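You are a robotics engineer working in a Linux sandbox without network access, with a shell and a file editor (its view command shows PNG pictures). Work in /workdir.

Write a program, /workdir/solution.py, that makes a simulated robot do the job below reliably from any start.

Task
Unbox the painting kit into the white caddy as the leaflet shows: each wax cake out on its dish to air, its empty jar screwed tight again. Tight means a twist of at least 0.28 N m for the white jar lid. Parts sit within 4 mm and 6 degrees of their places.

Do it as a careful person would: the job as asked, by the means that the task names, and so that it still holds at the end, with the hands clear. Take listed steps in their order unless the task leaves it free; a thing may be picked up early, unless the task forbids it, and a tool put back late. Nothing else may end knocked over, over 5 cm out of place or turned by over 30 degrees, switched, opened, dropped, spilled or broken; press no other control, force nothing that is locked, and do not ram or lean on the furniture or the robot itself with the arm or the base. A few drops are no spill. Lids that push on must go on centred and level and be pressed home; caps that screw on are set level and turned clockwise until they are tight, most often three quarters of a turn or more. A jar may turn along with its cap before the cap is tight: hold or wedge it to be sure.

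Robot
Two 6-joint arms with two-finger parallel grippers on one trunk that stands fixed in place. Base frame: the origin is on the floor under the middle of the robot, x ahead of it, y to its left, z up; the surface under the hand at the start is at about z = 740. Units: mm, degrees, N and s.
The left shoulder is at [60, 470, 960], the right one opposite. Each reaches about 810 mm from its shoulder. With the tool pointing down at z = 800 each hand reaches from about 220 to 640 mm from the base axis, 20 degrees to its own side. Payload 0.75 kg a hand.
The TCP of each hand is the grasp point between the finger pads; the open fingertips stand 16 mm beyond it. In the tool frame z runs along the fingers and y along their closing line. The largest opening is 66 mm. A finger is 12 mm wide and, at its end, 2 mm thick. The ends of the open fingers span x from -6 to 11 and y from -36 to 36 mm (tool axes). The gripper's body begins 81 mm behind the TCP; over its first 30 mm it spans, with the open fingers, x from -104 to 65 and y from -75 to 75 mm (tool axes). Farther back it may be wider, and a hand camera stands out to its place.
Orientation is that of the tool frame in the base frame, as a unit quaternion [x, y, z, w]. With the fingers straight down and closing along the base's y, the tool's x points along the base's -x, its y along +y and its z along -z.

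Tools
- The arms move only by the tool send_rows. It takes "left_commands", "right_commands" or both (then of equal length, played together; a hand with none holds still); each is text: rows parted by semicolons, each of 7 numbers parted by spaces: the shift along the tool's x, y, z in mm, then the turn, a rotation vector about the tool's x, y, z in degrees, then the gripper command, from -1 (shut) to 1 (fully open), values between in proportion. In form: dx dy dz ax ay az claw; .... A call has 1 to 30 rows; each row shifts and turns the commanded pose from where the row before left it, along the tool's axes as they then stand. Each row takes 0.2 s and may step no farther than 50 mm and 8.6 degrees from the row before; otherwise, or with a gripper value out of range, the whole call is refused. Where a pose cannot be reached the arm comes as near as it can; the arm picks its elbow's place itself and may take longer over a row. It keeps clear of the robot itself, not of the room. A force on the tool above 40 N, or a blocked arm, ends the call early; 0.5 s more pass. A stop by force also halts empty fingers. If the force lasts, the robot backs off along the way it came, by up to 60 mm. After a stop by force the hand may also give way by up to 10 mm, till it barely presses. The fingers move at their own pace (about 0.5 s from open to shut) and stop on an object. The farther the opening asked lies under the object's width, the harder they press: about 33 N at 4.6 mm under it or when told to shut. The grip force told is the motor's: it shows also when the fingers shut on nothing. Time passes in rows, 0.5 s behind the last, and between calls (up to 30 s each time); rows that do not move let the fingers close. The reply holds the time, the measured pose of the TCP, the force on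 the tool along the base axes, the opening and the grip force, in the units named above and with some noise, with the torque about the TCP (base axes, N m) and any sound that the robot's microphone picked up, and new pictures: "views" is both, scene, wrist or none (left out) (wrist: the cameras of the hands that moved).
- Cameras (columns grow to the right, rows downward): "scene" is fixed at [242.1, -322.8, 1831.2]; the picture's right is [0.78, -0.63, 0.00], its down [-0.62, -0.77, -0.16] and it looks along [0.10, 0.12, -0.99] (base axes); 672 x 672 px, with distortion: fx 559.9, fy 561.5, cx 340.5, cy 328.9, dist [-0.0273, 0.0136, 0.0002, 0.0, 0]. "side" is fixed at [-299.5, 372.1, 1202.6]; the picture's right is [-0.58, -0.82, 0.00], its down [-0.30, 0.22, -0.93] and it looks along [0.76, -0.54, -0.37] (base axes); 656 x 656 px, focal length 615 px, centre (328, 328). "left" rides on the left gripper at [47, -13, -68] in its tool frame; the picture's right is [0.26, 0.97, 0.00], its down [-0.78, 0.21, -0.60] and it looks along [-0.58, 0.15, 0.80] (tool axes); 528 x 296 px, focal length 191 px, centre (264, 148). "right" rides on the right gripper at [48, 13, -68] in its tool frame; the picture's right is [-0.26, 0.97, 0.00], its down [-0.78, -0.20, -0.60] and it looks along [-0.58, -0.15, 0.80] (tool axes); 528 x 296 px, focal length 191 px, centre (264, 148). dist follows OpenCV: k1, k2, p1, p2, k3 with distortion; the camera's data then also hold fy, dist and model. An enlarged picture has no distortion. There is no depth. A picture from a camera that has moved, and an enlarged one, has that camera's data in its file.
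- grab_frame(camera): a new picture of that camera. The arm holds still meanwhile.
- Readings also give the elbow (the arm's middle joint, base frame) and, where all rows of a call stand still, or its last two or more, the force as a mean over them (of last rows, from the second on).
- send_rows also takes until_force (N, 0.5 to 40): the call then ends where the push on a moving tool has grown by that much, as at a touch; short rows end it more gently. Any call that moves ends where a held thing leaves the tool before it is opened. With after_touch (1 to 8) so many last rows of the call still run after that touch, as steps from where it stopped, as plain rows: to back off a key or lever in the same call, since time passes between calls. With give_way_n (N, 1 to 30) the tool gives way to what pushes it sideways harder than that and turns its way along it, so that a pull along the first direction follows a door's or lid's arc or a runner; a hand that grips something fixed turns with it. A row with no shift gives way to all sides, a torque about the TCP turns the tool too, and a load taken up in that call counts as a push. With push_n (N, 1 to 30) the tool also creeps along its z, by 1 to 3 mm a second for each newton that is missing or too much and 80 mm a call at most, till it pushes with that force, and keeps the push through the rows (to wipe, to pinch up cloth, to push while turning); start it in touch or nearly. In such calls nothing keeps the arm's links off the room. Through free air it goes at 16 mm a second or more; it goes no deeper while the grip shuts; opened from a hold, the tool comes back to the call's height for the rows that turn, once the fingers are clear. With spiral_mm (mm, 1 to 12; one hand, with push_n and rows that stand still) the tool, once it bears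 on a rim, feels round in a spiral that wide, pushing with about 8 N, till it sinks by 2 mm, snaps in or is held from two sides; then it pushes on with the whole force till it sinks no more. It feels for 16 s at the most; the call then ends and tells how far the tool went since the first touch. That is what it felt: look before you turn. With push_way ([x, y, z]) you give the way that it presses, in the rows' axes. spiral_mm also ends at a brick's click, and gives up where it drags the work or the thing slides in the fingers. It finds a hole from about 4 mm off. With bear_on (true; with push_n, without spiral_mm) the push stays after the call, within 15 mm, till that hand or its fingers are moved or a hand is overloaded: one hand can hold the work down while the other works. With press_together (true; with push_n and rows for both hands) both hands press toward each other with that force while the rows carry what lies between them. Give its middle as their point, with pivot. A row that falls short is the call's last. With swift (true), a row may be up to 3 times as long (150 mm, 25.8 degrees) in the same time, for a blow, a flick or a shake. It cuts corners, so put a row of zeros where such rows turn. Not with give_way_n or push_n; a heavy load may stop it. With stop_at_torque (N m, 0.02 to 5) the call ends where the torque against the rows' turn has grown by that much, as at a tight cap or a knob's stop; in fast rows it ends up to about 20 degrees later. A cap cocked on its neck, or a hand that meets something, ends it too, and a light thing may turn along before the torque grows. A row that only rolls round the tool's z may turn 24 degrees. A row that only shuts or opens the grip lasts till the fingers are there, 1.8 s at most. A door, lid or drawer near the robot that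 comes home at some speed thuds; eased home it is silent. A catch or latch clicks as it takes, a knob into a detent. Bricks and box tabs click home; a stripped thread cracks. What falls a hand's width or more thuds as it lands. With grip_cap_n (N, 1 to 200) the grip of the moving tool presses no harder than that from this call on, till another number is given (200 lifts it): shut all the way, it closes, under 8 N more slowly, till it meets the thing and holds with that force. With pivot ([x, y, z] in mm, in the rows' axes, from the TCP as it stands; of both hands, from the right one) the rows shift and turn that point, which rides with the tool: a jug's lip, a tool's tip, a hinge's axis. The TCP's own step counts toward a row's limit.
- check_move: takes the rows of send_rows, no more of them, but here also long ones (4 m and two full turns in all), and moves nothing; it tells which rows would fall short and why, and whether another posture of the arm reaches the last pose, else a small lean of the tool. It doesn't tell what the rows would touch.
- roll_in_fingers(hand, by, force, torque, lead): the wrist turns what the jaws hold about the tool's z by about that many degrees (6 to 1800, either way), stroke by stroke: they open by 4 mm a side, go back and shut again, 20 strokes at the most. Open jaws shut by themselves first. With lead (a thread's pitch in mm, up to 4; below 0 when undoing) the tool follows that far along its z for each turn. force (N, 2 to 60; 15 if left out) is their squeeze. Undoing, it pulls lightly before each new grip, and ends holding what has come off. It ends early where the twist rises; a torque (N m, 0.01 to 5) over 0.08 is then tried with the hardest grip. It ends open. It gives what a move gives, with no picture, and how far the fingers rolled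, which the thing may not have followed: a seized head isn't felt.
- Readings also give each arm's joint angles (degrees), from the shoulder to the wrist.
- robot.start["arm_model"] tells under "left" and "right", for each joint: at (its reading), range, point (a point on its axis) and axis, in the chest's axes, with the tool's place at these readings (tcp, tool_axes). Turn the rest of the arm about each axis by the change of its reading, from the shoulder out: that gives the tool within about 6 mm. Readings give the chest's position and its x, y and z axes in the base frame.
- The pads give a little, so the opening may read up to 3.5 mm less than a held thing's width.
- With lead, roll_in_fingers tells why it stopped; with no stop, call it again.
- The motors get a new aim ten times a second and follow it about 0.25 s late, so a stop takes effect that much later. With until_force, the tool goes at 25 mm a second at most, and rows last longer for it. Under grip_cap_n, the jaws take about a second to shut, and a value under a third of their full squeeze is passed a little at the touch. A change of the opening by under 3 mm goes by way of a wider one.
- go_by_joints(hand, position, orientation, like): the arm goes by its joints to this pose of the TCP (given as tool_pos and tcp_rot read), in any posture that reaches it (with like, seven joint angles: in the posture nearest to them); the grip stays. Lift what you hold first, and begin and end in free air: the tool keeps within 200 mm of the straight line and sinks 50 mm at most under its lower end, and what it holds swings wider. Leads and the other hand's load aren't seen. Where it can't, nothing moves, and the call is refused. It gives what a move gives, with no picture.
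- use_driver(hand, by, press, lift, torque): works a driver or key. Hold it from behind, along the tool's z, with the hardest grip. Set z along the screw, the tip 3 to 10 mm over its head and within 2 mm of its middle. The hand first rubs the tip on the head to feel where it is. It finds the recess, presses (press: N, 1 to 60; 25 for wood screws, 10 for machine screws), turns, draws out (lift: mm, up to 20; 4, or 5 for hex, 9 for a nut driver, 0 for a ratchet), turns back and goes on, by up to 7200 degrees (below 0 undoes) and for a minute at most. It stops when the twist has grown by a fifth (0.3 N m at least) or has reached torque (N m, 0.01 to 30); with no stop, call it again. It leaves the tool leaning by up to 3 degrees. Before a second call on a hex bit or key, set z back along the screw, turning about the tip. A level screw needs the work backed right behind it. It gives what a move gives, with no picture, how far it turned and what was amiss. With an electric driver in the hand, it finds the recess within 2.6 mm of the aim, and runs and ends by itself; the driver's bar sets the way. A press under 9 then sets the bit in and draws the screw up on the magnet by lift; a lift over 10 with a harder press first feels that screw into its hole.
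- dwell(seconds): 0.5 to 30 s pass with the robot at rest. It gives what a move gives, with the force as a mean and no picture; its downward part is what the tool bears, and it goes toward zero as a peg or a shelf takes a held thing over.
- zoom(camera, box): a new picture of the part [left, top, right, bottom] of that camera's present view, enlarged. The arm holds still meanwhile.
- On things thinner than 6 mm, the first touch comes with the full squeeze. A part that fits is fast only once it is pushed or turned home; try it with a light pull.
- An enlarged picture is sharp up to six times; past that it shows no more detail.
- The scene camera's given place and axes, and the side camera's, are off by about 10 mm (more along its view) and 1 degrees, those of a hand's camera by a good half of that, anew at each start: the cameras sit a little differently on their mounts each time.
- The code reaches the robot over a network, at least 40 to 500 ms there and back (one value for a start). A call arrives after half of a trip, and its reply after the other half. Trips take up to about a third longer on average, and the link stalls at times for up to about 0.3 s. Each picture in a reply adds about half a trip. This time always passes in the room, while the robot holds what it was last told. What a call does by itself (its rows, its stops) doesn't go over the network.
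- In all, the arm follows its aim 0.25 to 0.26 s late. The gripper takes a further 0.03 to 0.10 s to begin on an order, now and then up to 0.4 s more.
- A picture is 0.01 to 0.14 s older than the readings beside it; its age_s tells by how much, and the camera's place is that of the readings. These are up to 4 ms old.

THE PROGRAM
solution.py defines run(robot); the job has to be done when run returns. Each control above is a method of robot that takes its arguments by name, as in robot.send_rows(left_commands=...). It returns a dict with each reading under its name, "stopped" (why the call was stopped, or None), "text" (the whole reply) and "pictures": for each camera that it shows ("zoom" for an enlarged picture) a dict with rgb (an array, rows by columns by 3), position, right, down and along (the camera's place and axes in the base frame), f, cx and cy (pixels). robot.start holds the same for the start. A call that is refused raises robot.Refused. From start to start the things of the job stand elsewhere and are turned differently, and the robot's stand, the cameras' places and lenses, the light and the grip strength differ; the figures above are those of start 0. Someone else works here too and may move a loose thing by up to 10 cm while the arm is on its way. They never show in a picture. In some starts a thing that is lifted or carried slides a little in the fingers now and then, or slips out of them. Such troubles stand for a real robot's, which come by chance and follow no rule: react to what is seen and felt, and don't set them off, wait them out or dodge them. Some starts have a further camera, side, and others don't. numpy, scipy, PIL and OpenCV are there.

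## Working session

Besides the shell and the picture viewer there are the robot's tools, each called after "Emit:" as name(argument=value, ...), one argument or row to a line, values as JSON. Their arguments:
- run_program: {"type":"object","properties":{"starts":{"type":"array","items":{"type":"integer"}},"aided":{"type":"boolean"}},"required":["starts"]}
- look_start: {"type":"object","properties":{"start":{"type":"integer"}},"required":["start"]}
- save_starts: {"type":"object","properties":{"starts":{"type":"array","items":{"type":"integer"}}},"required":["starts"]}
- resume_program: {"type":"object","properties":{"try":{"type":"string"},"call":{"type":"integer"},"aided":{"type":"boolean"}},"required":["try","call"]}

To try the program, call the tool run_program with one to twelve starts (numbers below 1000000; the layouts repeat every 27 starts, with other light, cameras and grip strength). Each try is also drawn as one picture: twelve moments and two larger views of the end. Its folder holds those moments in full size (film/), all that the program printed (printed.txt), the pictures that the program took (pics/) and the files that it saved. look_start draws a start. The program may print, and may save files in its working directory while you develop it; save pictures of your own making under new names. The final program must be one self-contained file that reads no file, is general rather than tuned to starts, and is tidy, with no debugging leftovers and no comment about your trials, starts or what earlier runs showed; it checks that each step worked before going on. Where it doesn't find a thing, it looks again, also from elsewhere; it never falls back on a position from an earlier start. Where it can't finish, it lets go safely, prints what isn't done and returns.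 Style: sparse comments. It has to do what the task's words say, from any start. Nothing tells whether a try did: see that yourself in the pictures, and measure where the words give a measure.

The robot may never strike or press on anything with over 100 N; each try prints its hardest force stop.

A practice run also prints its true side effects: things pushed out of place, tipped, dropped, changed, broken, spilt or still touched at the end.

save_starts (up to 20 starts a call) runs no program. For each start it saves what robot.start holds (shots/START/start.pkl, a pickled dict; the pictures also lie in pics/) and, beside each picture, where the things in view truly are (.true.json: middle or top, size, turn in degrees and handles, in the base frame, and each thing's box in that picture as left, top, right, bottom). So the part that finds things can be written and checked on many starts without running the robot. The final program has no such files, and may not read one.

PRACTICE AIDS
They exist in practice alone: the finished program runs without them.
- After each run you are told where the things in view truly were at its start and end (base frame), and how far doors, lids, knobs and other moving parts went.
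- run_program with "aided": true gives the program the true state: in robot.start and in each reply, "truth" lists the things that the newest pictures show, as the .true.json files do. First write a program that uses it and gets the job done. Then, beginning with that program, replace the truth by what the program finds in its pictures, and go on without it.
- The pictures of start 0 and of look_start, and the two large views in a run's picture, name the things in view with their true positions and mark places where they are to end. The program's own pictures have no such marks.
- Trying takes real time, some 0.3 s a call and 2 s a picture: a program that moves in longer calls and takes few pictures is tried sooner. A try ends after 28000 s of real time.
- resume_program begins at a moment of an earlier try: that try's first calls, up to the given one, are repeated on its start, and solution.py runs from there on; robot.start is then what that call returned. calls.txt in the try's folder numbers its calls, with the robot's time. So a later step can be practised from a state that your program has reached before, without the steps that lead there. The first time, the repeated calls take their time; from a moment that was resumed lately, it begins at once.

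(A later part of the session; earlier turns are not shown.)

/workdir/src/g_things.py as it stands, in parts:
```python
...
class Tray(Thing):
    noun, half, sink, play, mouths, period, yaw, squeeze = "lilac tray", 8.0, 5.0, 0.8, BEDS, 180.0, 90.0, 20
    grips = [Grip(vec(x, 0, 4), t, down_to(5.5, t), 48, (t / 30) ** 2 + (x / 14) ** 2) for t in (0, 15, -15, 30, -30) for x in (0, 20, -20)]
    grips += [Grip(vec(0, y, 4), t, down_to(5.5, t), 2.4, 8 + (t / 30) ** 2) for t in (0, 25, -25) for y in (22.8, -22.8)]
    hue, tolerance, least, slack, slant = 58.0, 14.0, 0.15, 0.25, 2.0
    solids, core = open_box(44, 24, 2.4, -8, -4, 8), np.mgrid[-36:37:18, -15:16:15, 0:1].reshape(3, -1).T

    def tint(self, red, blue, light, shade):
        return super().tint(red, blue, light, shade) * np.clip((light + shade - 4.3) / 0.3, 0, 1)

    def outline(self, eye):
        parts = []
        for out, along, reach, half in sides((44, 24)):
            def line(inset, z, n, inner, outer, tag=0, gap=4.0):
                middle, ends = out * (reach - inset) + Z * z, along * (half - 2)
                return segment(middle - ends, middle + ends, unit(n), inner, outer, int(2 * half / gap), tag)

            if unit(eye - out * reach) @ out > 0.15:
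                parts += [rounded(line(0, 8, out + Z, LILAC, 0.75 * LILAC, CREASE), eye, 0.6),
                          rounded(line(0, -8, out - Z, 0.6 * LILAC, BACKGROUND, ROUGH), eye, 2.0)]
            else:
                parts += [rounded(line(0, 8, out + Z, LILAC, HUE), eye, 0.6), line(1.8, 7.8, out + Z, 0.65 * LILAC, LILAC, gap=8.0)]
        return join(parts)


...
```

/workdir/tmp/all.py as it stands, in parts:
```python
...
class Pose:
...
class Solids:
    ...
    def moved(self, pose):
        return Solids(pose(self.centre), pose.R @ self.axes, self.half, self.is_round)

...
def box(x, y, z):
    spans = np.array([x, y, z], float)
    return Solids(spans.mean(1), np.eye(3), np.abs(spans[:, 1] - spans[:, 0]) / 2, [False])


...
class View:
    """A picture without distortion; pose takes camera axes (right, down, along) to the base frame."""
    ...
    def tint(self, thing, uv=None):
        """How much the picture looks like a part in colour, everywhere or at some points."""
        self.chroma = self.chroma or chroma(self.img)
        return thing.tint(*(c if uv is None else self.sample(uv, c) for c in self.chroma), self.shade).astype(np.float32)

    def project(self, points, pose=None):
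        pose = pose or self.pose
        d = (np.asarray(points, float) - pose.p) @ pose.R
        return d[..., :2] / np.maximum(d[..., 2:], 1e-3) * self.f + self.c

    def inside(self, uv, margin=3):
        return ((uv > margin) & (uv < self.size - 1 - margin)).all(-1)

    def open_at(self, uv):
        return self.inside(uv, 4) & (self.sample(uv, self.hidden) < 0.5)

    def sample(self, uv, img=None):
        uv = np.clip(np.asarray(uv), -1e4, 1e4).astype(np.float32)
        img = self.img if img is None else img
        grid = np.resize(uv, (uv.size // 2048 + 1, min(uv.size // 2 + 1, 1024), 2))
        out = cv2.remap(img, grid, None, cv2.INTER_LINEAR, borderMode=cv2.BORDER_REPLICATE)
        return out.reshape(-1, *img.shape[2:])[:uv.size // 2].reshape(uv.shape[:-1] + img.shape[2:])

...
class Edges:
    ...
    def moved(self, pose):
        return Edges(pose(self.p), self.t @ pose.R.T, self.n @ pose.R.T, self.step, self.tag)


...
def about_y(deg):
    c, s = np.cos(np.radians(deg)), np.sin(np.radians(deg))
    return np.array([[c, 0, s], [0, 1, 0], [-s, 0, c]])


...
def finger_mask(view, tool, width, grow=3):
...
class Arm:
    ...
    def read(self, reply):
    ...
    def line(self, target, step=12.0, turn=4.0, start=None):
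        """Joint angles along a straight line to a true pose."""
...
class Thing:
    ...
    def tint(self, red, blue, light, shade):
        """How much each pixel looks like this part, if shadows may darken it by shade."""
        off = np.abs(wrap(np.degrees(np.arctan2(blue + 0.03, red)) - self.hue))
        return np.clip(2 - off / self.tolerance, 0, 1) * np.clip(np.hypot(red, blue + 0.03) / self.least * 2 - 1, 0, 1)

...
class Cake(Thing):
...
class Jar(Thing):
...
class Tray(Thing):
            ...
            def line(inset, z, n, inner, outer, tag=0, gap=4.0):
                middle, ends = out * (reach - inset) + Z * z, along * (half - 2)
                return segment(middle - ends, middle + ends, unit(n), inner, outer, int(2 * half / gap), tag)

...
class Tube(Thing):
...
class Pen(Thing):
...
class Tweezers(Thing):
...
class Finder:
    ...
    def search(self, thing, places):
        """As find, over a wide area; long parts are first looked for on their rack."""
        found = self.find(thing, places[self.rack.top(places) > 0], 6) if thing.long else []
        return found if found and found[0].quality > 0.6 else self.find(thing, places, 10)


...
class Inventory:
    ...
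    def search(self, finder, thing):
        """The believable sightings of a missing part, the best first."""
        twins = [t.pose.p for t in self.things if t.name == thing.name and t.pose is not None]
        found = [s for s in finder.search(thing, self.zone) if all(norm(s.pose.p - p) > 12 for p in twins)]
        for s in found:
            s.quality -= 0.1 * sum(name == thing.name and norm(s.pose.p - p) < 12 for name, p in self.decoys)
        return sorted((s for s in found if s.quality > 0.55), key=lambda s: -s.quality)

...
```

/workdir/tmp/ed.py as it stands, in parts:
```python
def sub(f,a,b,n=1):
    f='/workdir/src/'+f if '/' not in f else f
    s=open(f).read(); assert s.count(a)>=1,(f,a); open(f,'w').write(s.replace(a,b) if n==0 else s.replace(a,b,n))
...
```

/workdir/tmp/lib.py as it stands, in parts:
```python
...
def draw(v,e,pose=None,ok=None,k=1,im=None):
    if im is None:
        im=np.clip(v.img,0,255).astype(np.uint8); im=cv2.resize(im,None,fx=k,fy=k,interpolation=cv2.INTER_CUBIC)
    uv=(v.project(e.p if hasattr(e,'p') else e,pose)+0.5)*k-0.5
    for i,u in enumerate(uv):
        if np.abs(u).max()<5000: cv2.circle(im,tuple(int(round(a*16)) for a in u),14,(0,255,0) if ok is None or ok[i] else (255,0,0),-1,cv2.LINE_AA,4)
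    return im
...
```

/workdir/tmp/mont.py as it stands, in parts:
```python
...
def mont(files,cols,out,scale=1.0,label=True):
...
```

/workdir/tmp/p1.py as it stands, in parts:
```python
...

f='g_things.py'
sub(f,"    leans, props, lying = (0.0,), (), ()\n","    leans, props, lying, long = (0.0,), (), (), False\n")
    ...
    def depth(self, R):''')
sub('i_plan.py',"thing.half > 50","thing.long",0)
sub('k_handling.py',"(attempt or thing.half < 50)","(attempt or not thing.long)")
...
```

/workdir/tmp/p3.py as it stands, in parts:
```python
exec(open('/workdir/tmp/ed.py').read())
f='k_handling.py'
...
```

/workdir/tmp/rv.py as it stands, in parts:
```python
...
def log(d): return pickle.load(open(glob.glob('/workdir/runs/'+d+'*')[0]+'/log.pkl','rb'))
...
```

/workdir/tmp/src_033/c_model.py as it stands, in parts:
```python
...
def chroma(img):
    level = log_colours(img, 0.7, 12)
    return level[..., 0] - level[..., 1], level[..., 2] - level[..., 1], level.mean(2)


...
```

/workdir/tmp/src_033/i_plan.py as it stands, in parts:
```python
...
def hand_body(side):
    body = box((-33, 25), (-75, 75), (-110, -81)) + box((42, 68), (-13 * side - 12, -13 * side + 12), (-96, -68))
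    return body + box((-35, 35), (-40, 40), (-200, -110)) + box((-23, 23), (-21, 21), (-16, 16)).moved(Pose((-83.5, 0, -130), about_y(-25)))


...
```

```bash
cd /workdir && python3 - <<'E'
exec(open('/workdir/tmp/ed.py').read())
sub('i_plan.py','box((-23, 23), (-21, 21), (-16, 16)).moved(Pose((-83.5, 0, -130), about_y(-25)))','box((-25, 30), (-22, 22), (-16, 16)).moved(Pose((-85, 0, -130), about_y(25)))')
E
cat > tmp/t52.py <<'E'
exec(open('/workdir/tmp/lib.py').read())
ims=[]
for s in (0,1,2,3,5,6):
    S=pickle.load(open(f'shots/{s}/start.pkl','rb'))
    if 'side' not in S['pictures']: continue
    v=View(S['pictures']['side'])
    for n,side in (('left',1),('right',-1)):
        T=Pose(S[n+'_tool_pos'],Rotation.from_quat(S[n+'_tcp_rot']).as_matrix())
        u=v.project(T((-30,0,-80))).astype(int)
        if not v.inside(u,40): continue
        import copy; w=copy.copy(v); r=90; a=np.clip(u-r,0,v.size.astype(int)-2*r); w.img=v.img[a[1]:a[1]+2*r,a[0]:a[0]+2*r]; w.c=v.c-a
        im=draw(w,np.zeros((0,3)),k=3); B=hand_body(side)
        for k in range(len(B.half)):
            c=np.array([B.centre[k]+B.axes[k]@(B.half[k]*s_) for s_ in itertools.product((1,-1),repeat=3)]); uv=((w.project(T(c))+.5)*3).astype(int)
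            for i in range(8):
                for j in (1,2,4):
                    if i&j: cv2.line(im,tuple(uv[i].tolist()),tuple(uv[i^j].tolist()),(0,255,0),1)
        ims.append(im)
print(len(ims)); mont(ims[:6],3,'tmp/m.png')
E
python3 tmp/t52.py; (python3 tmp/t35.py 11 $(seq 0 13) > tmp/planA.txt &  python3 tmp/t35.py 11 $(seq 14 26) > tmp/planB.txt; wait); cat tmp/planA.txt tmp/planB.txt | sed 's/ o[0-9]*//g'
```

```text
10
0 31s pcake:L34/34 0+2 | bcake:R24/24 1+0 | jjar:L24/24 0+0 | jjar:L12/12> 0+0 | jjar:R12/12 0+0 | ltray:R25/25 4+0 | ltray:L15/15> 0+0 | ltray:R0/0 0+0 | ptube:R52/52 1+1 | btube:R0/0 0+0 | ppen:R-45/45 7+0 | bpen:R-45/45 7+1 | ttweezers:R-45/45 7+1
1 17s pcake:L12/12 0+0 | bcake:L24/24 0+1 | jjar:L28/12 0+0 | jjar:L40/40 0+1 | ltray:L0/0 0+2 | ltray:L15/15> 0+0 | ltray:R0/0 0+0 | ptube:R52/52 0+1 | btube:R0/-0 0+0 | ppen:R-31/60 5+1 | bpen:R-39/52 7+1 | ttweezers:R-38/52 7+1
2 15s pcake:L12/12 0+0 | blue wax cake NONE | no nudge | jar NONE | jjar:L12/12 0+0 | ltray:L0/0 0+2 | ltray:L15/15> 1+0 | ltray:R0/0 0+0 | ptube:R52/52 1+1 | btube:R0/-0 0+0 | ppen:R-31/60 5+1 | bpen:R-39/52 7+1 | ttweezers:R-38/52 7+1
3 21s pcake:L12/12 2+0 | bcake:L24/24 0+1 | jjar:L12/12 0+0 | jjar:L43/-40 0+7 | ltray:L0/0 0+2 | ltray:L15/15> 0+0 | ltray:R0/0 0+0 | ptube:R52/52 0+1 | btube:R0/-0 0+0 | ppen:R-31/60 5+1 | bpen:R-39/52 7+1 | ttweezers:R-38/52 7+1
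4 21s ltray:L13/30> 0+1 | pcake:L24/24 0+1 | bcake:R34/34 1+0 | jjar:L6/24 0+0 | jjar:R12/12 0+0 | ltray:R0/0 0+0 | ltray:L25/25 0+3 | ptube:R52/52 0+1 | btube:R0/-0 0+0 | ppen:R-45/45 8+0 | bpen:R-45/45 7+0 | ttweezers:R-45/45 7+1
5 19s pcake:L12/12 0+1 | bcake:L34/34 0+1 | jjar:L12/12 0+0 | jjar:R12/12 0+0 | ltray:L25/25 0+2 | ltray:L15/15> 3+0 | ltray:R0/0 0+0 | ptube:R52/52 0+1 | btube:R-31/60 6+1 | ppen:R-31/60 5+2 | bpen:R-45/45 7+0 | ttweezers:R-45/45 8+0
6 25s pcake:L24/24 0+1 | bcake:L34/34 0+2 | jjar:L12/12 0+0 | jjar:L24/24> 0+0 | jjar:R12/12 0+0 | ltray:L25/25 0+3 | ltray:L15/15> 0+0 | ltray:R0/0 0+1 | ptube:R52/52 0+3 | btube:R32/32 0+0 | ppen:R-31/60 4+2 | bpen:R-45/45 8+0 | ttweezers:R-45/45 8+1
7 18s pcake:L12/12 0+1 | bcake:L34/34 0+1 | jjar:L12/12 0+0 | jjar:L46/46 0+3 | ltray:L25/25 0+2 | ltray:L15/15> 0+0 | ltray:R0/0 0+0 | ptube:R52/52 1+1 | btube:R-38/52 6+1 | ppen:R-31/60 5+2 | bpen:R-45/45 7+0 | ttweezers:R-45/45 8+0
8 18s pcake:L12/12 0+0 | bcake:L24/24 0+1 | jjar:L12/12 0+0 | jjar:L24/40 0+1 | ltray:L0/0 0+2 | ltray:L15/15> 0+0 | ltray:R0/0 0+0 | ptube:R40/40 2+0 | btube:R0/-0 0+0 | ppen:R-31/60 5+1 | bpen:R-39/52 7+1 | ttweezers:R-38/52 7+1
9 18s pcake:L12/12 0+0 | bcake:L-24/-24 3+3 | jjar:L42/-40 0+5 | jjar:L25/40 0+1 | ltray:L0/0 0+2 | ltray:L15/15> 0+0 | ltray:R0/0 0+0 | ptube:R52/52 1+1 | btube:R0/-0 0+0 | ppen:R-31/60 5+1 | bpen:R-39/52 7+1 | ttweezers:R-38/52 7+1
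10 13s pcake:L12/12 0+0 | bcake:L24/24 0+1 | jjar:L20/0 0+0 | ltray:L0/0 0+2 | ltray:L25/15> 0+0 | ltray:R0/0 0+0 | ptube:R52/52 1+1 | btube:R0/-0 0+0 | ppen:R-31/60 5+1 | bpen:R-39/52 7+1 | ttweezers:R-38/52 7+1
11 18s pcake:L12/12 0+0 | bcake:L24/24 0+1 | jjar:L12/12 0+0 | jjar:L40/40 0+1 | ltray:L0/0 0+2 | ltray:L15/15> 0+0 | ltray:R0/0 0+0 | ptube:R52/52 0+1 | btube:R12/12 0+0 | ppen:R-31/60 5+1 | bpen:R-39/52 7+1 | ttweezers:R-38/52 7+1
12 23s pcake:L34/34 0+1 | bcake:L12/12> 0+0 | bcake:R12/12 0+0 | jjar:L37/58 1+1 | jjar:L-31/52> 5+1 | jjar:R12/12 0+0 | ltray:L15/15> 0+0 | ltray:R0/0 0+0 | ltray:L30/30> 0+0 | ltray:R25/25 0+0 | ptube:R52/52 0+1 | btube:R12/12 0+0 | ppen:R-31/60 5+1 | bpen:R-46/45 8+0 | ttweezers:R-45/45 8+0
13 22s pcake:L24/24 2+1 | bcake:R34/34 1+0 | jjar:R12/12 0+0 | jjar:L12/12 0+0 | ltray:L25/25 0+3 | ltray:L15/15> 0+0 | ltray:R0/0 0+0 | ptube:R52/52 0+1 | btube:R0/-0 0+0 | ppen:R-45/45 8+0 | bpen:R-45/45 7+0 | ttweezers:R-45/45 7+1
14 39s pcake:L24/24 0+0 | bcake:R34/34 0+0 | jjar:L12/12 0+0 | jjar:L12/12> 0+0 | jjar:R12/12 0+0 | ltray:L25/25 0+2 | ltray:L15/15> 0+0 | ltray:R0/0 0+0 | ptube:R52/52 0+1 | btube:R0/0 0+0 | ppen:R-38/52 7+1 | bpen:R-39/52 7+1 | ttweezers:R-38/52 6+1
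15 64s pcake:L12/12 0+0 | bcake:L24/24 0+1 | jjar:L12/12 0+0 | jjar:R34/52 5+0 | ltray:L0/0 0+2 | ltray:L15/15> 0+0 | ltray:R0/0 0+0 | ptube:R52/52 1+1 | btube:R19/16> 0+0 | btube:R-30/60 3+1 | ppen:R-31/60 5+1 | bpen:R-39/52 7+1 | ttweezers:R-38/52 7+1
16 17s pcake:L12/12 0+0 | bcake:L24/24 0+1 | jjar:L12/12 0+0 | jjar:L40/40 0+1 | ltray:L0/0 0+2 | ltray:L11/0> 7+0 | ltray:R0/0 0+0 | ptube:R52/52 0+1 | btube:R-15/60 1+1 | ppen:R-31/60 5+1 | bpen:R-39/52 7+1 | ttweezers:R-38/52 7+1
17 20s pcake:L12/12 0+0 | bcake:L24/24 0+1 | jjar:L12/12 0+0 | jjar:L42/-40 0+7 | ltray:L0/0 0+2 | ltray:L15/15> 0+0 | ltray:R0/0 0+0 | ptube:R52/52 0+1 | btube:R12/12 1+0 | ppen:R-31/60 5+1 | bpen:R-39/52 7+1 | ttweezers:R-38/52 7+1
18 23s pcake:L24/24 1+1 | bcake:R34/34 1+0 | jjar:R12/12 0+0 | jjar:L12/12 0+0 | ltray:L25/25 0+3 | ltray:L15/15> 0+0 | ltray:R0/0 0+0 | ptube:R52/52 0+1 | btube:R0/-0 0+0 | ppen:R-45/45 8+0 | bpen:R-45/45 7+0 | ttweezers:R-45/45 7+1
19 18s pcake:L12/12 0+0 | bcake:L24/24 0+1 | jjar:L5/24 0+0 | jjar:R12/12 0+0 | ltray:L0/0 0+2 | ltray:L15/15> 0+0 | ltray:R0/0 0+0 | ptube:R52/52 0+1 | btube:R0/-0 0+0 | ppen:R-31/60 5+1 | bpen:R-39/52 7+1 | ttweezers:R-38/52 7+1
20 21s pcake:L12/12 0+0 | bcake:L24/24 0+1 | jjar:L12/12 0+0 | jjar:R12/12 0+0 | ltray:L0/0 0+2 | ltray:L15/15> 5+0 | ltray:R0/0 0+0 | ptube:R52/52 0+1 | btube:R-30/60 4+1 | ppen:R-31/60 5+1 | bpen:R-39/52 7+1 | ttweezers:R-38/52 7+1
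21 21s pcake:L12/12 1+0 | bcake:L24/24 0+1 | jjar:L12/12 0+0 | jjar:L20/40 0+1 | ltray:L0/0 0+2 | ltray:L15/15> 0+0 | ltray:R0/0 0+0 | ptube:R52/52 0+1 | btube:R0/-0 0+0 | ppen:R-31/60 5+1 | bpen:R-39/52 7+1 | ttweezers:R-38/52 7+1
22 83s pcake:L24/24 0+1 | blue wax cake NONE | NUDGE left -15 from [-17.61  -7.17   2.29] by [ 8.53 21.12  0.  ] 45s | jjar:L12/12 0+0 | jjar:L24/24> 0+0 | jjar:R12/12 0+0 | lilac tray NONE | ltray:L25/25 0+3 | ptube:R52/52 0+1 | btube:R0/-0 0+0 | ppen:R-45/45 8+0 | bpen:R-45/45 7+0 | ttweezers:R-45/45 7+1
23 18s pcake:L12/12 0+1 | bcake:L34/34 0+1 | jjar:L12/12 0+0 | jjar:R12/12 0+0 | ltray:L25/25 0+2 | ltray:L15/15> 2+0 | ltray:R0/0 0+0 | ptube:R40/40 0+2 | btube:R12/12 0+0 | ppen:R-31/60 5+2 | bpen:R-45/45 7+0 | ttweezers:R-45/45 8+0
24 66s pcake:L12/12 0+1 | bcake:L0/-0> 1+0 | bcake:R12/12 0+0 | jjar:L12/12 0+0 | jjar:R40/40 1+0 | ltray:L25/25 0+2 | ltray:L15/15> 0+0 | ltray:R0/0 0+0 | ptube:R46/46 1+1 | btube:R19/16> 1+0 | btube:R-30/60 3+1 | ppen:R-31/60 5+2 | bpen:R-45/45 7+0 | ttweezers:R-45/45 8+0
25 24s pcake:L24/24 0+1 | bcake:L34/34 0+2 | jjar:L12/12 0+0 | jjar:L24/24> 0+0 | jjar:R12/12 0+0 | ltray:L25/25 0+3 | ltray:L30/30> 2+0 | ltray:R0/0 0+1 | ptube:R52/52 1+3 | btube:R12/12 0+2 | ppen:R-31/60 4+2 | bpen:R-45/45 8+0 | ttweezers:R-45/45 8+1
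26 20s pcake:L24/24 0+1 | bcake:R34/34 0+0 | jjar:R12/12 0+0 | jjar:L12/12 0+0 | ltray:L25/25 0+3 | ltray:L15/15> 0+0 | ltray:R0/0 0+0 | ptube:R52/52 0+1 | btube:R0/-0 0+0 | ppen:R-45/45 8+0 | bpen:R-45/45 7+0 | ttweezers:R-45/45 7+1
```

```bash
cd /workdir && grep -n "about_y(25)" src/i_plan.py | cut -c1-200; ls -la tmp/m.png
```

```text
16:    return body + box((-35, 35), (-40, 40), (-200, -110)) + box((-25, 30), (-22, 22), (-16, 16)).moved(Pose((-85, 0, -130), about_y(25)))
-rw-r--r-- 1 agent agent 1937145 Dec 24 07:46 tmp/m.png
```

View /workdir/tmp/m.png

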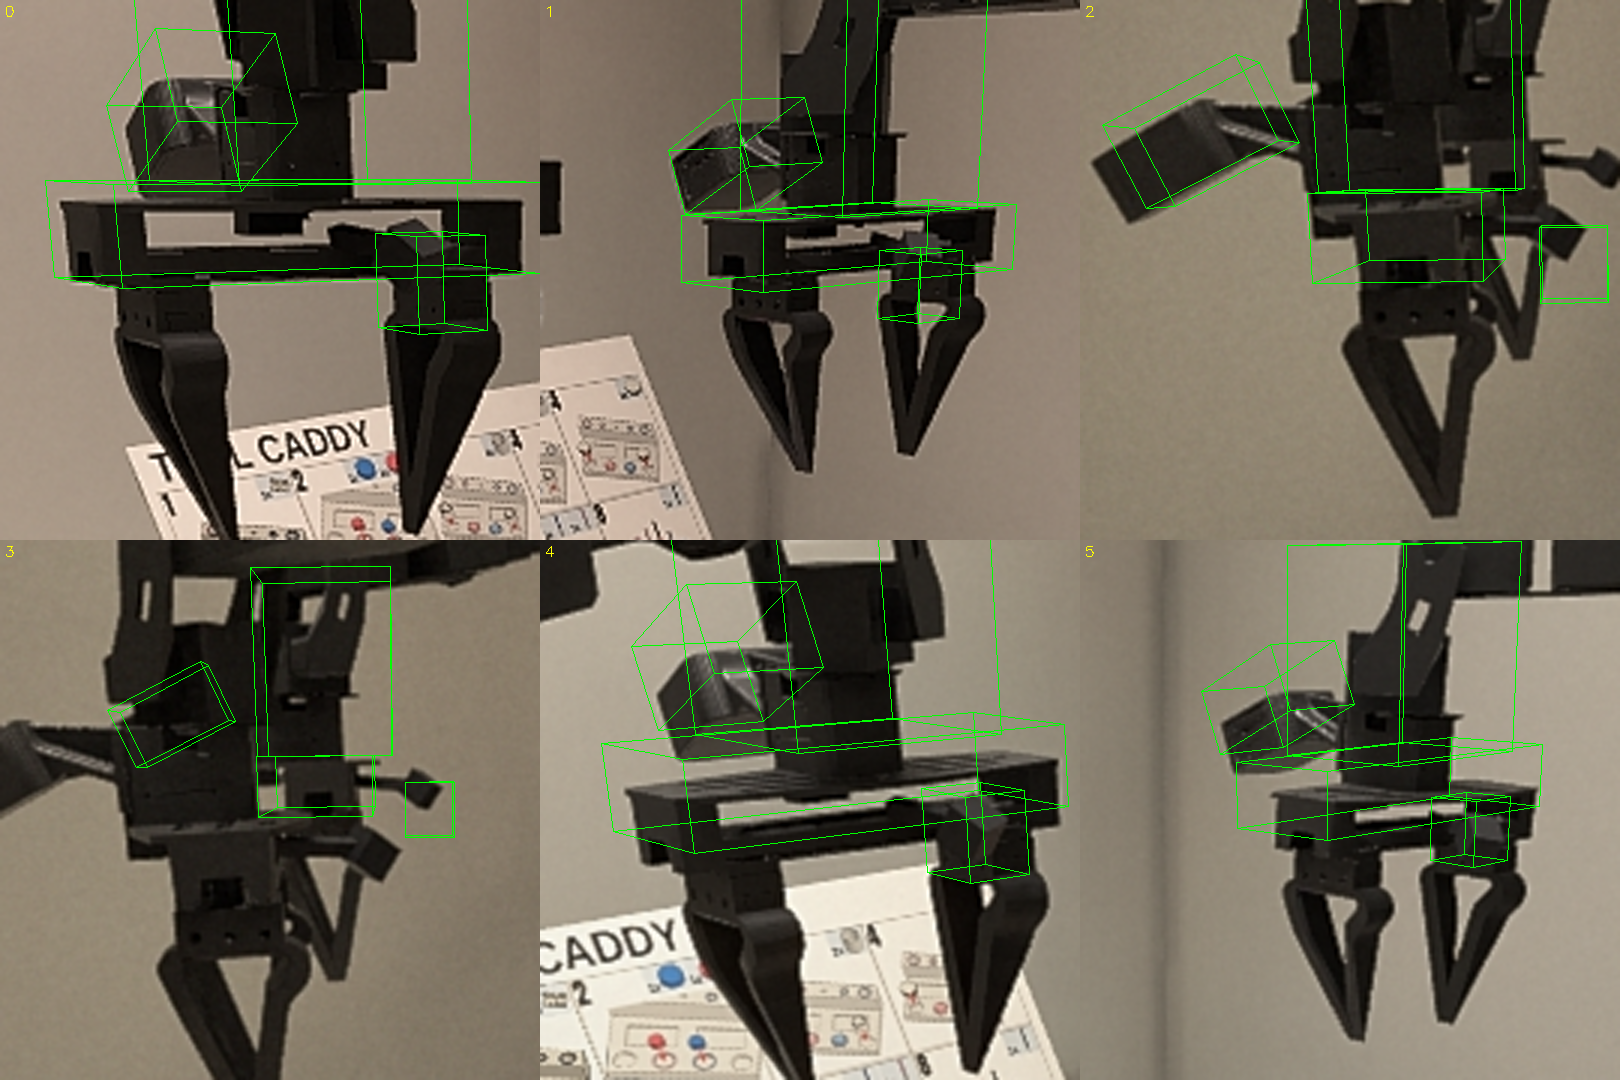

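```bash
cd /workdir && sed -n 130,169p src/c_model.py; cat > tmp/t53.py <<'E'
exec(open('/workdir/tmp/rv.py').read().split("if __name__")[0])
R=[]
for d in sorted(glob.glob('runs/02[5-9]*')+glob.glob('runs/03[3-9]*')):
    try: L=pickle.load(open(d+'/log.pkl','rb'))
    except Exception: continue
    for n,e in enumerate(L,1):
        if not e.get('sights') or 'things' not in e or 'cam' not in e: continue
        v=View(list(e['r']['pictures'].values())[0],e['gain']); v.pose=Pose(*e['cam']); v.tool=Pose(*e['tool']); v.hidden=finger_mask(v,v.tool,e['width'])
        ch=chroma(v.img); T=[Cake("pink"), Cake("blue"), Jar(), Jar(), Tray(), Tray(), Tube("pink"), Tube("blue"),Pen("pink"), Pen("blue"), Tweezers()]
        for i,p in e['sights'][-1:]:
            th=T[i]; uv=v.project(Pose(*p)(th.core)); ok=v.open_at(uv)
            if ok.sum()<2: continue
            c=[v.sample(uv[ok],x) for x in ch]; v.shade=1.0
            R.append((th.name,d[5:],n,e['arm'],np.array(c),float(v.tint(th,uv[ok]).mean())))
    del L
pickle.dump(R,open('tmp/tints.pkl','wb')); print(len(R))
E
time python3 tmp/t53.py
```

```text
def log_colours(img, blur, floor):
    level = cv2.GaussianBlur(img, (0, 0), blur)
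    level += floor
    return np.log(level, out=level)


def chroma(img):
    level = log_colours(img, 0.7, 12)
    return level[..., 0] - level[..., 1], level[..., 2] - level[..., 1], level.mean(2)


def mark_maps(img):
    red, blue, light = chroma(img)
    red, blue = red - np.median(red) + 0.05, blue - np.median(blue) - 0.08
    return {"pink": np.clip((np.minimum(red - 0.12, blue + 0.02)) / 0.1, 0, 1) * (light > 4.6) * (blue < red),
            "blue": np.clip((blue - red - 0.3) / 0.2, 0, 1) * (blue > 0.1),
            "purple": np.clip(np.minimum(blue - 0.05, red - 0.08) / 0.1, 0, 1) * (light < 4.8)}


def find_layout(view, cell=4.0):
    """A rough pose of the work frame in the base frame from an overhead view, and how well it matches."""
    def features(img):
        red, blue, light = chroma(img.astype(np.float32))
        return np.dstack([2 * red, blue, 0.25 * np.maximum(light, np.median(light) - 0.3)])

    x, y = np.mgrid[-210:161:cell, -424:425:cell]
    pattern = np.tile(GREEN, x.shape + (1,))
    pattern[(np.abs(x + 25) < BOARD_HALF[0]) & (np.abs(y) < BOARD_HALF[1])] = WOOD
    pattern[(np.abs(x) < 90) & (np.abs(y) < 135)] = WHITE
    for rim, colour in ((1, PURPLE), (-6, CREAM)):
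        pattern[(np.abs(x + 25) < CARTON_HALF[0] + rim) & (np.abs(np.abs(y) - 282) < CARTON_HALF[1] + rim)] = colour
    pattern, best = features(pattern), (-1, None)
    grid = np.mgrid[-460:461:cell, -800:801:cell, 0:1].transpose(1, 2, 3, 0)[:, :, 0]
    for turn in np.arange(-45, 46, 1.5):
        frame = planar(470, 0, turn)
        match = cv2.matchTemplate(features(view.sample(view.project(frame(grid) + Z * 760))), pattern, cv2.TM_CCOEFF_NORMED)
        _, score, _, (j, i) = cv2.minMaxLoc(match)
        if score > best[0]:
            best = score, frame * Pose(grid[i, j] - (x[0, 0], y[0, 0], 0))
    return best[::-1]
3544
real	0m48.350s
user	0m44.555s
sys	0m2.523s
```

```bash
cd /workdir && cat > tmp/t54.py <<'E'
import pickle,numpy as np,collections
R=pickle.load(open('tmp/tints.pkl','rb'))
by=collections.defaultdict(list)
for r in R: by[r[0]].append(r)
for k,v in by.items():
    h=np.array([np.median(np.degrees(np.arctan2(r[4][1]+0.03,r[4][0]))) for r in v]); s=np.array([np.median(np.hypot(r[4][1]+0.03,r[4][0])) for r in v]); t=np.array([r[5] for r in v])
    rd=np.array([np.median(r[4][0]) for r in v]); bl=np.array([np.median(r[4][1]) for r in v]); li=np.array([np.median(r[4][2]) for r in v])
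    P=lambda a,d=0:np.round(np.percentile(a,[1,5,50,95,99]),d)
    print(k,len(v),'hue',P(h),'sat',P(s,2),'tint',P(t,2))
    if k in ('jar','tweezers'): print('    red',P(rd,2),'blue',P(bl,2),'light',P(li,2))
    c=collections.Counter(r[1] for r in v if r[5]<0.5); print('    low:',dict(c))
E
python3 tmp/t54.py
```

```text
pink wax cake 238 hue [-0.  1.  4.  6.  6.] sat [0.38 0.44 0.67 0.74 0.77] tint [0.76 0.86 1.   1.   1.  ]
    low: {}
jar 933 hue [-84. -66. -47.  23. 129.] sat [0.01 0.02 0.06 0.12 0.16] tint [0.71 0.95 1.   1.   1.  ]
    red [-0.02  0.    0.04  0.09  0.13] blue [-0.13 -0.11 -0.07 -0.03  0.  ] light [4.3  4.49 5.14 5.49 5.59]
    low: {'034_start111': 1}
blue wax cake 270 hue [  9. 126. 136. 143. 144.] sat [0.12 0.31 0.47 0.62 0.65] tint [0.38 0.64 0.92 1.   1.  ]
    low: {'027_start51': 4}
lilac tray 773 hue [31. 41. 56. 60. 61.] sat [0.13 0.16 0.28 0.34 0.36] tint [0.24 0.66 1.   1.   1.  ]
    low: {'027_start33': 1, '027_start41': 2, '027_start46': 5, '033_start85': 1, '033_start88': 1, '034_start111': 8, '034_start124': 8}
pink tube 262 hue [19. 22. 27. 41. 50.] sat [0.19 0.22 0.39 0.63 0.66] tint [0.43 0.73 1.   1.   1.  ]
    low: {'025_start34': 2, '025_start36': 1, '026_start35': 1}
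blue tube 315 hue [101. 105. 115. 125. 127.] sat [0.33 0.37 0.55 0.76 0.8 ] tint [0.73 0.84 1.   1.   1.  ]
    low: {}
pink pen 244 hue [17. 18. 21. 23. 26.] sat [0.44 0.49 0.66 0.73 0.74] tint [0.7  0.75 0.95 1.   1.  ]
    low: {}
blue pen 245 hue [100. 102. 118. 124. 125.] sat [0.24 0.33 0.66 0.78 0.82] tint [0.67 0.75 0.9  1.   1.  ]
    low: {}
tweezers 264 hue [-85. -67. -32. -10.   3.] sat [0.03 0.04 0.06 0.12 0.13] tint [0.51 0.63 0.99 1.   1.  ]
    red [0.   0.02 0.05 0.1  0.12] blue [-0.12 -0.1  -0.06 -0.04 -0.03] light [3.39 3.5  4.01 4.85 4.96]
    low: {'029_start57': 1, '034_start126': 1, '034_start130': 1}
```

```bash
cd /workdir && cat > tmp/t55.py <<'E'
import pickle,numpy as np,collections
R=[r for r in pickle.load(open('tmp/tints.pkl','rb')) if r[0]=='lilac tray']
def tint(c,hue,tol,least):
    red,blue,light=c; off=np.abs((np.degrees(np.arctan2(blue+0.03,red))-hue+180)%360-180)
    return (np.clip(2-off/tol,0,1)*np.clip(np.hypot(red,blue+0.03)/least*2-1,0,1)*np.clip((light+1-4.3)/0.3,0,1)).mean()
for p in ((58,14,.15),(50,20,.12),(48,20,.10)):
    t=np.array([tint(r[4],*p) for r in R]); print(p,np.percentile(t,[0,0.5,1,2,5]).round(2),[(r[1],r[2],round(x,2)) for r,x in zip(R,t) if x<0.6][:12] if p[0]<58 else '')
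for r in R:
    if r[5]<0.5 and r[1] in('034_start111','027_start46'): print(r[1:4],np.median(r[4],1).round(2),round(r[5],2))
E
python3 tmp/t55.py; grep -n -B22 -A3 "VERIFIED 227" runs/034_start111/out.txt | cut -c1-260
```

```text
(58, 14, 0.15) [0.07 0.12 0.24 0.38 0.66] 
(50, 20, 0.12) [0.45 0.64 0.73 0.81 0.91] [('027_start33', 174, np.float32(0.45)), ('027_start41', 221, np.float32(0.49)), ('033_start85', 29, np.float32(0.51))]
(48, 20, 0.1) [0.48 0.65 0.73 0.84 0.93] [('027_start33', 174, np.float32(0.48)), ('027_start41', 221, np.float32(0.54)), ('033_start85', 29, np.float32(0.56))]
('027_start46', 193, 'left') [0.2  0.12 5.04] 0.39
('027_start46', 196, 'left') [0.22 0.13 4.94] 0.44
('027_start46', 202, 'left') [0.19 0.1  4.76] 0.38
('027_start46', 204, 'left') [0.19 0.1  4.79] 0.39
('027_start46', 210, 'left') [0.19 0.09 4.89] 0.27
('034_start111', 203, 'left') [0.25 0.15 4.87] 0.42
('034_start111', 206, 'left') [0.23 0.12 4.83] 0.3
('034_start111', 219, 'left') [0.23 0.11 4.79] 0.25
('034_start111', 221, 'left') [0.22 0.1  4.82] 0.26
('034_start111', 227, 'left') [0.23 0.11 4.86] 0.23
('034_start111', 229, 'left') [0.24 0.13 5.21] 0.25
('034_start111', 233, 'left') [0.21 0.09 5.24] 0.12
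('034_start111', 237, 'left') [0.21 0.09 5.22] 0.07
148-TRANSFER 203 t 349.1 real 632 lilac tray left 15 15 [ 60.08 281.98 760.95] -> [-137.84   60.69  757.  ]  0+0 q [ 36.  46.  74. -15.  68. -46.] [ 62.  38.  92.  10.  37. 146.]
149-  look 206 left  [-0.22  0.08  0.1   0.01 -0.02  0.08] F [-0.5  0.3  1.5]
150-  seek lilac tray q 0.58 shown 1.00 tint 0.30 [ 59.88 282.17 761.11] tilt 0.3 err [-0.12  0.17  0.11] true tilt 0 yaw -90.0 
151-  settle [ 1.46 -2.36  3.32] -> [-0.06 -0.73  1.34 -0.25 -0.14 -0.03] 0.6 in 1 F [-4.4  4.5  1.3]
152-  settle [ 1.58 -1.21  1.28] -> [-0.05 -0.16  1.81  0.07  0.19  0.05] 0.9 in 1 F [-2.   0.6  2. ]
153-  look 211 left  [ 0.08  0.31  0.05  0.09 -0.04 -0.09] F [-2.   0.6  2. ]
154-  settle [ 0.18 -0.34  1.51] -> [ 3.39  2.06  2.01 -0.16 -0.02  0.06] 3.6 in 3 F [-5.   3.7  1.2]
155-  grip 215 (0, 20) 47.0 F [-0.5 -0.4  4.3]
156-  look 219 left  [-0.29  0.43 -0.05  0.05  0.08 -0.05] F [-0.4  1.4  2.1]
157-  hold q 0.49 shown 0.82 d [-2.2  -0.05  5.32  0.23  0.26 -0.09] w 47.0 [-138.99   62.92  774.95] tilt 0.4 err [ 0.01 -0.08  0.95] true tilt 1 yaw 90.0
158-  look 221 left  [ 0.13 -0.17 -0.18 -0.02 -0.02 -0.02] F [-1.4  3.6  2.2]
159-  hold q 0.48 shown 0.82 d [-0.11 -0.01  0.5   0.06 -0.07 -0.03] w 47.0 [-140.02   62.17  762.41] tilt 0.4 err [-0.02  0.17  1.41] true tilt 1 yaw 90.0
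160-  ease True (-0.3, 2.0, 8.0) (-2.3 1.7 5.3 F0) (-1.5 0.3 1.6 F1) (-0.1 -1.0 1.2 F2) (0.6 -1.5 0.2 F3)
161-  grip 225 (60,) 60.0 F [ 1.6 -2.7  0.5]
162-  look 227 left  [-0.13  0.11  0.12  0.04  0.01  0.01] F [ 0.6 -1.2 -3.5]
163-  seek lilac tray q 0.48 shown 1.00 tint 0.23 [-137.52   59.37  757.14] tilt 0.1 err [0.48 0.37 0.14] true tilt 0 yaw 90.0 
164-  look 229 left  [-0.06 -0.25 -0.18  0.    0.02  0.02] F [ 2.4 -4.3 -1.2]
165-  seek lilac tray q 0.45 shown 1.00 tint 0.25 [-137.41   59.68  757.19] tilt 0.1 err [0.59 0.68 0.19] true tilt 0 yaw 90.0 
166-  look 233 left  [ 0.19  0.15 -0.26  0.05 -0.03  0.03] F [-1.   2.6 -0.1]
167-  seek lilac tray q 0.33 shown 1.00 tint 0.12 [-137.22   59.56  757.08] tilt 0.0 err [0.78 0.56 0.08] true tilt 0 yaw 90.0 
168-  look 237 left  [-0.23  0.22  0.07 -0.1  -0.06 -0.03] F [-0.9  1.   0.9]
169-  seek lilac tray q 0.29 shown 1.00 tint 0.07 [-137.34   59.35  757.11] tilt 0.0 err [0.66 0.35 0.11] true tilt 0 yaw 90.0 
170:VERIFIED 227 237 lilac tray False
171-TROUBLE 237 Trouble the lilac tray is not where it should be
172-  grip 238 (76.1,) 66.1 F [-0.5  0.9  0.3]
173-SURVEY 248 t 443.3 C [420. -55.   0.] [('caddy', array([-0.83,  0.71,  0.  ]))]
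```

```bash
cd /workdir && python3 - <<'E'
import pickle,numpy as np
np.set_printoptions(suppress=True,linewidth=200,precision=2)
L=pickle.load(open('runs/034_start111/log.pkl','rb'))
for i in range(207,218):
    e=L[i-1]; print(i,e['c'],e['pose']['left'][0],'q',e['q']['left'],'lead',e['aim']['left']-e['q']['left'],e['r'].get('left_ft_force'))
E
cat > tmp/t56.py <<'E'
import re,glob,collections,numpy as np
E=[]
for d in sorted(glob.glob('runs/02[5-9]*')+glob.glob('runs/03[3-9]*')):
    try: T=open(d+'/out.txt').read().split('\n')
    except: continue
    for i,l in enumerate(T):
        if l.startswith('TRANSFER'): kind=l.split()[6:9]
        if l.startswith('  grip') and '(0, ' in l and '200' not in l and T[i-1].startswith('  settle'):
            m=re.search(r'\] (\S+) in (\d+)',T[i-1]); E.append((float(m.group(1)),d[5:],kind,T[i-1][8:90]))
e=np.array([x[0] for x in E]); print(len(e),np.percentile(e,[50,90,95,99]))
for x in sorted(E,key=lambda x:-x[0])[:14]: print(x)
E
python3 tmp/t56.py
```

```text
207 send_rows [ 58.53 278.35 783.49] q [ 36.33  45.48  74.79 -14.77  68.97 -45.76] lead [ 0.14 -0.04 -0.9   0.15  0.14 -0.05] [-4.5, 3.2, 1.3]
208 send_rows [ 60.05 276.72 785.47] q [ 36.39  45.7   73.94 -14.75  69.65 -45.83] lead [ 0.17 -0.26 -0.71  0.23 -0.04 -0.05] [-4.4, 4.5, 1.3]
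209 send_rows [ 58.36 277.2  774.23] q [ 36.42  46.66  74.5  -14.73  68.26 -45.46] lead [ 0.1  -0.06 -0.68  0.22 -0.29 -0.07] [-1.1, 0.5, 1.3]
210 send_rows [ 60.   276.15 773.71] q [ 36.43  46.68  74.52 -14.86  67.66 -45.42] lead [ 0.34 -0.07 -0.7  -0.32 -0.01  0.29] [-2.0, 0.6, 2.0]
211 grab_frame [ 60.   276.15 773.71] q [ 36.43  46.68  74.52 -14.86  67.66 -45.42] lead [ 0.34 -0.07 -0.7  -0.32 -0.01  0.29] None
212 send_rows [ 59.73 274.5  774.14] q [ 37.11  46.76  74.47 -16.1   67.72 -44.2 ] lead [ 0.09 -0.15 -0.65 -0.07  0.1  -0.15] [1.1, -0.1, 1.2]
213 send_rows [ 59.72 275.89 774.03] q [ 37.06  46.74  74.58 -16.33  67.79 -44.35] lead [ 0.13 -0.14 -0.76 -0.18  0.26  0.09] [-2.8, 2.8, 1.0]
214 send_rows [ 56.86 274.05 773.26] q [ 36.93  46.84  74.4  -14.92  68.18 -44.89] lead [-0.43 -0.23 -1.06  0.27  0.3  -0.45] [-5.0, 3.7, 1.2]
215 send_rows [ 58.06 275.09 774.28] q [ 36.65  46.92  73.99 -14.63  68.64 -45.11] lead [-0.15 -0.31 -0.65 -0.03 -0.15 -0.23] [-0.5, -0.4, 4.3]
216 send_rows [ 57.46 273.78 803.19] q [ 36.61  43.86  73.59 -13.86  71.84 -46.18] lead [-0.04 -1.84 -0.91  0.04  0.35  0.  ] [3.1, -2.3, -3.6]
217 send_rows [-105.31   66.39  863.75] q [ 59.71  28.84  89.14   6.3   43.5  125.75] lead [-0.26 -1.9  -0.12  0.79 -0.61 -0.64] [2.9, -5.1, -1.5]
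694 [0.8   1.1   1.6   3.214]
(19.8, '029_start79', ['tweezers', 'left', '26'], ' [ -6.91   3.15 -21.52] -> [ -6.07   1.92 -19.59   0.59   1.75   0.01] 19.8 in 3 F')
(18.5, '029_start79', ['tweezers', 'left', '-26'], ' [ -5.12   0.44 -18.5 ] -> [ -6.13   1.65 -18.43   0.42   1.78   0.1 ] 18.5 in 3 F')
(18.3, '029_start79', ['tweezers', 'left', '26'], ' [ -7.73   0.81 -22.58] -> [ -5.71   0.79 -18.07   0.13   1.52  -0.01] 18.3 in 3 F')
(17.6, '029_start79', ['tweezers', 'left', '30'], ' [ -5.32   1.8  -17.32] -> [ -6.61  -0.02 -17.31   0.56   1.73  -0.03] 17.6 in 4 F')
(8.3, '027_start51', ['jar', 'right', '48'], ' [-1.53 -3.44 -8.06] -> [-1.87 -3.9  -8.29 -0.38  0.11  0.39] 8.3 in 3 F [-4.6 -3.')
(3.6, '034_start111', ['lilac', 'tray', 'left'], ' [ 0.18 -0.34  1.51] -> [ 3.39  2.06  2.01 -0.16 -0.02  0.06] 3.6 in 3 F [-5.   3.')
(3.4, '027_start49', ['blue', 'wax', 'cake'], ' [-0.1  -4.88  1.75] -> [ 1.48  3.28  1.63  0.57 -0.65  0.13] 3.4 in 3 F [-1.8 -2.')
(3.2, '026_start44', ['blue', 'pen', 'right'], ' [ 0.32 -0.02  1.18] -> [-2.62 -2.21 -1.11 -0.33  0.7  -0.21] 3.2 in 3 F [0.1 0.  ')
(3.1, '029_start59', ['blue', 'tube', 'right'], ' [-0.4  -2.82 -4.25] -> [ 1.42 -2.23 -3.01  0.35 -0.28  0.63] 3.1 in 3 F [-5.4 -8.')
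(3.0, '028_start51', ['blue', 'tube', 'right'], ' [-0.72 -1.79 -1.14] -> [ 0.4  -2.04 -2.89  0.44  0.28 -0.12] 3.0 in 3 F [-3.7 -6.')
(2.9, '034_start118', ['lilac', 'tray', 'left'], ' [ 0.58  1.06 -1.41] -> [-1.46  0.62 -2.93 -0.5  -0.15  0.07] 2.9 in 3 F [-8.2  2.')
(2.8, '027_start50', ['blue', 'pen', 'right'], ' [-1.88 -1.96 -0.83] -> [-1.62 -2.61 -0.34  0.26  0.48  0.25] 2.8 in 3 F [ 1.7 -0.')
(2.5, '027_start33', ['lilac', 'tray', 'right'], ' [0.5  1.28 0.67] -> [ 1.02  1.4   2.45  0.72 -0.07  0.14] 2.5 in 3 F [-2.7 -6.   ')
(2.5, '033_start79', ['blue', 'tube', 'right'], ' [-0.29 -1.8  -1.6 ] -> [ 0.66  0.66  2.45  0.11 -0.48  0.03] 2.5 in 3 F [-4.5 -2.')
```

```bash
cd /workdir && python3 - <<'E'
exec(open('/workdir/tmp/ed.py').read())
sub('g_things.py','hue, tolerance, least, slack, slant = 58.0, 14.0, 0.15,','hue, tolerance, least, slack, slant = 51.0, 20.0, 0.125,')
E
python3 tmp/rv.py 034_start124 502 506 514 537; cat tmp/t32.py; grep -n "def fit_edges" -B32 -A45 src/b_edges.py
```

```text
# benchmark of seek on logged looks: t32.py build | run
exec(open('/workdir/tmp/rv.py').read().split("if __name__")[0])
import time,os
if sys.argv[1]=='build':
    B=[]
    for d in sorted(glob.glob('runs/02[4-9]*')):
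        if not os.path.exists(d+'/log.pkl'): continue
        L=pickle.load(open(d+'/log.pkl','rb')); C=caddy_of(int(d.split('start')[1]))
        for n,e in enumerate(L,1):
            if 'sights' in e and e['load'] is None and 'things' in e and e['r'].get('truth') and e['things'][e['sights'][0][0]][0]:
                B.append((d[5:],n,C,e))
    pickle.dump(B,open('tmp/seeks.pkl','wb')); print(len(B))
else:
    B=pickle.load(open('tmp/seeks.pkl','rb')); k,m=(int(a) for a in sys.argv[2:4]); t0=time.time(); bad=0
    for d,n,C,e in B[k::m]:
        v,inv,e=view_at([e],1); th=inv.things[e['sights'][0][0]]
        key={'jar':'wax jar','lilac tray':'tray','wax cake':'cake'}.get(th.noun,th.noun)
        c=[t for t in e['r']['truth'] if key in t['name'] and 'lid' not in t['name'] and (not th.colour or th.colour in t['name'])]
        if not c: continue
        t=min(c,key=lambda t:norm(np.array(t['centre'])-C-th.pose.p))
        def err(p): return norm(p.p-np.array(t['centre'])+C-p.R[:,2]*1.5*(th.noun=='jar')),abs(angle(p.R[:,2],Z)-t['tilt'])
        s=inv.seek(th,v,100); a,b=err(s.pose); r=inv.recheck(th,v)
        if a>2.6 or b>4 or s.quality<0.45:
            bad+=1; print(d[1:3],d[-2:],n,th.name,'prior %.0f/%.0f'%err(th.pose),'re q%.2f sh%.2f t%.2f seen%.2f ev%.0f'%(r.quality,r.share,r.tint,r.shown,r.evidence),'-> %.0f/%.0f'%(a,b),'same' if s.quality==r.quality else 'q%.2f sh%.2f t%.2f seen%.2f ev%.0f'%(s.quality,s.share,s.tint,s.shown,s.evidence))
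    print('bad',bad,'of',len(B[k::m]),'%.0fs'%(time.time()-t0))
138-    along = (step * want).sum(2)
139-    rest = step - along[..., None] * want
140-    size = np.linalg.norm(e.step, axis=1)[:, None]
141-    by_hue = (np.abs(e.step.sum(1, keepdims=True)) < 1e-6) & (size > 0)
142-    stray = np.linalg.norm(rest - np.where(by_hue, 1.0, 0.6)[..., None] * rest.mean(2, keepdims=True), axis=2)
143-    rise = profile[:, 5:-1] - profile[:, 1:-5]
144-    sharp = by_hue * (rise * want).sum(2) + np.where(by_hue, 0.4 * np.maximum(want[..., 0] - 0.2, 0), 1.0) * np.linalg.norm(rise, axis=2)
145-    free = np.linalg.norm(step, axis=2)
146-    score = np.where(size > 0, np.minimum(along, 1.3 * size) - np.where(by_hue, 0.25, 0.7) * stray, np.minimum(free, 0.5))
147-    peak = np.zeros_like(sharp, bool)
148-    peak[:, 1:-1] = (sharp[:, 1:-1] >= sharp[:, :-2]) & (sharp[:, 1:-1] > sharp[:, 2:])
149-    s = s[3:-3]
150-    peak &= np.abs(s) <= reach + 0.5
151-    peak &= view.sample(line[:, 3:-3], view.hidden) < 0.5
152-    rated = np.where(peak, score * (1 - 0.5 * (s / (reach + 1)) ** 2), -1)
153-    k, rows = np.clip(rated.argmax(1), 1, len(s) - 2), np.arange(len(e))
154-    a, b, c = sharp[rows, k - 1], sharp[rows, k], sharp[rows, k + 1]
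155-    offset = s[k] + 0.5 * np.clip(0.5 * (a - c) / np.minimum(a - 2 * b + c, -1e-6), -1, 1)
156-    seen = view.open_at(uv)
157-    weight = np.clip(score[rows, k] / np.maximum(0.4 * size[:, 0], 0.12), 0, 1) * (rated[rows, k] > 0.05) * seen
158-    return uv + offset[:, None] * n, n, weight, seen
159-
160-
161-class Fit:
162-    """Result of fit_edges: parameters, their covariance, and the share of the edges in view that were found."""
163-
164-    def __init__(self, x, cov, found, seen, tags):
165-        self.x, self.cov, self.found, self.seen, self.tags = x, cov, found, seen, tags
166-        self.count = int(found.sum())
167-        self.share = self.count / max(seen.sum(), 1)
168-
169-
170:def fit_edges(scene, x, spread, reaches=(6, 4, 2.5, 2), prior=None, noise=1.2):
171-    """Adjusts x till the edges lie on those of the pictures; scene(x) lists (view, edges, camera pose, in sight)."""
172-    x = np.array(x, float)
173-    centre = x.copy() if prior is None else np.asarray(prior, float)
174-    spread = np.asarray(spread, float)
175-    pull = np.diag(spread ** -2.0) if spread.ndim == 1 else np.linalg.inv(spread)
176-
177-    def points(x):
178-        return np.concatenate([v.project(e.p, pose) for v, e, pose, _ in scene(x)])
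179-
180-    for reach in reaches:
181-        now = scene(x)
182-        found = [match_edges(v, e, reach, pose) for v, e, pose, _ in now]
183-        target, n, weight, seen = (np.concatenate(a) for a in zip(*found))
184-        sight = np.concatenate([np.broadcast_to(s, len(e)) for _, e, _, s in now])
185-        tags = np.concatenate([e.tag for _, e, _, _ in now])
186-        slack = np.where(tags == ROUGH, 1.8, 1.0)
187-        weight, seen, uv = weight * sight, seen & sight, points(x)
188-        J = np.stack([((points(x + 0.02 * d) - uv) * n).sum(1) / 0.02 for d in np.eye(len(x))], 1)
189-        gap = ((target - uv) * n).sum(1)
190-        dx = np.zeros(len(x))
191-        for width in np.geomspace(reach, max(0.2 * reach, 0.6), 6):
192-            w = weight / (1 + ((gap - J @ dx) / (width * slack)) ** 2) ** 2 / (noise * slack) ** 2
193-            info = J.T @ (J * w[:, None]) + pull
194-            dx = np.linalg.solve(info, J.T @ (w * gap) + pull @ (centre - x))
195-        x = x + dx
196-    return Fit(x, np.linalg.inv(info), (weight > 0.3) & (np.abs(gap - J @ dx) < 1.2 * slack), seen, tags)
```

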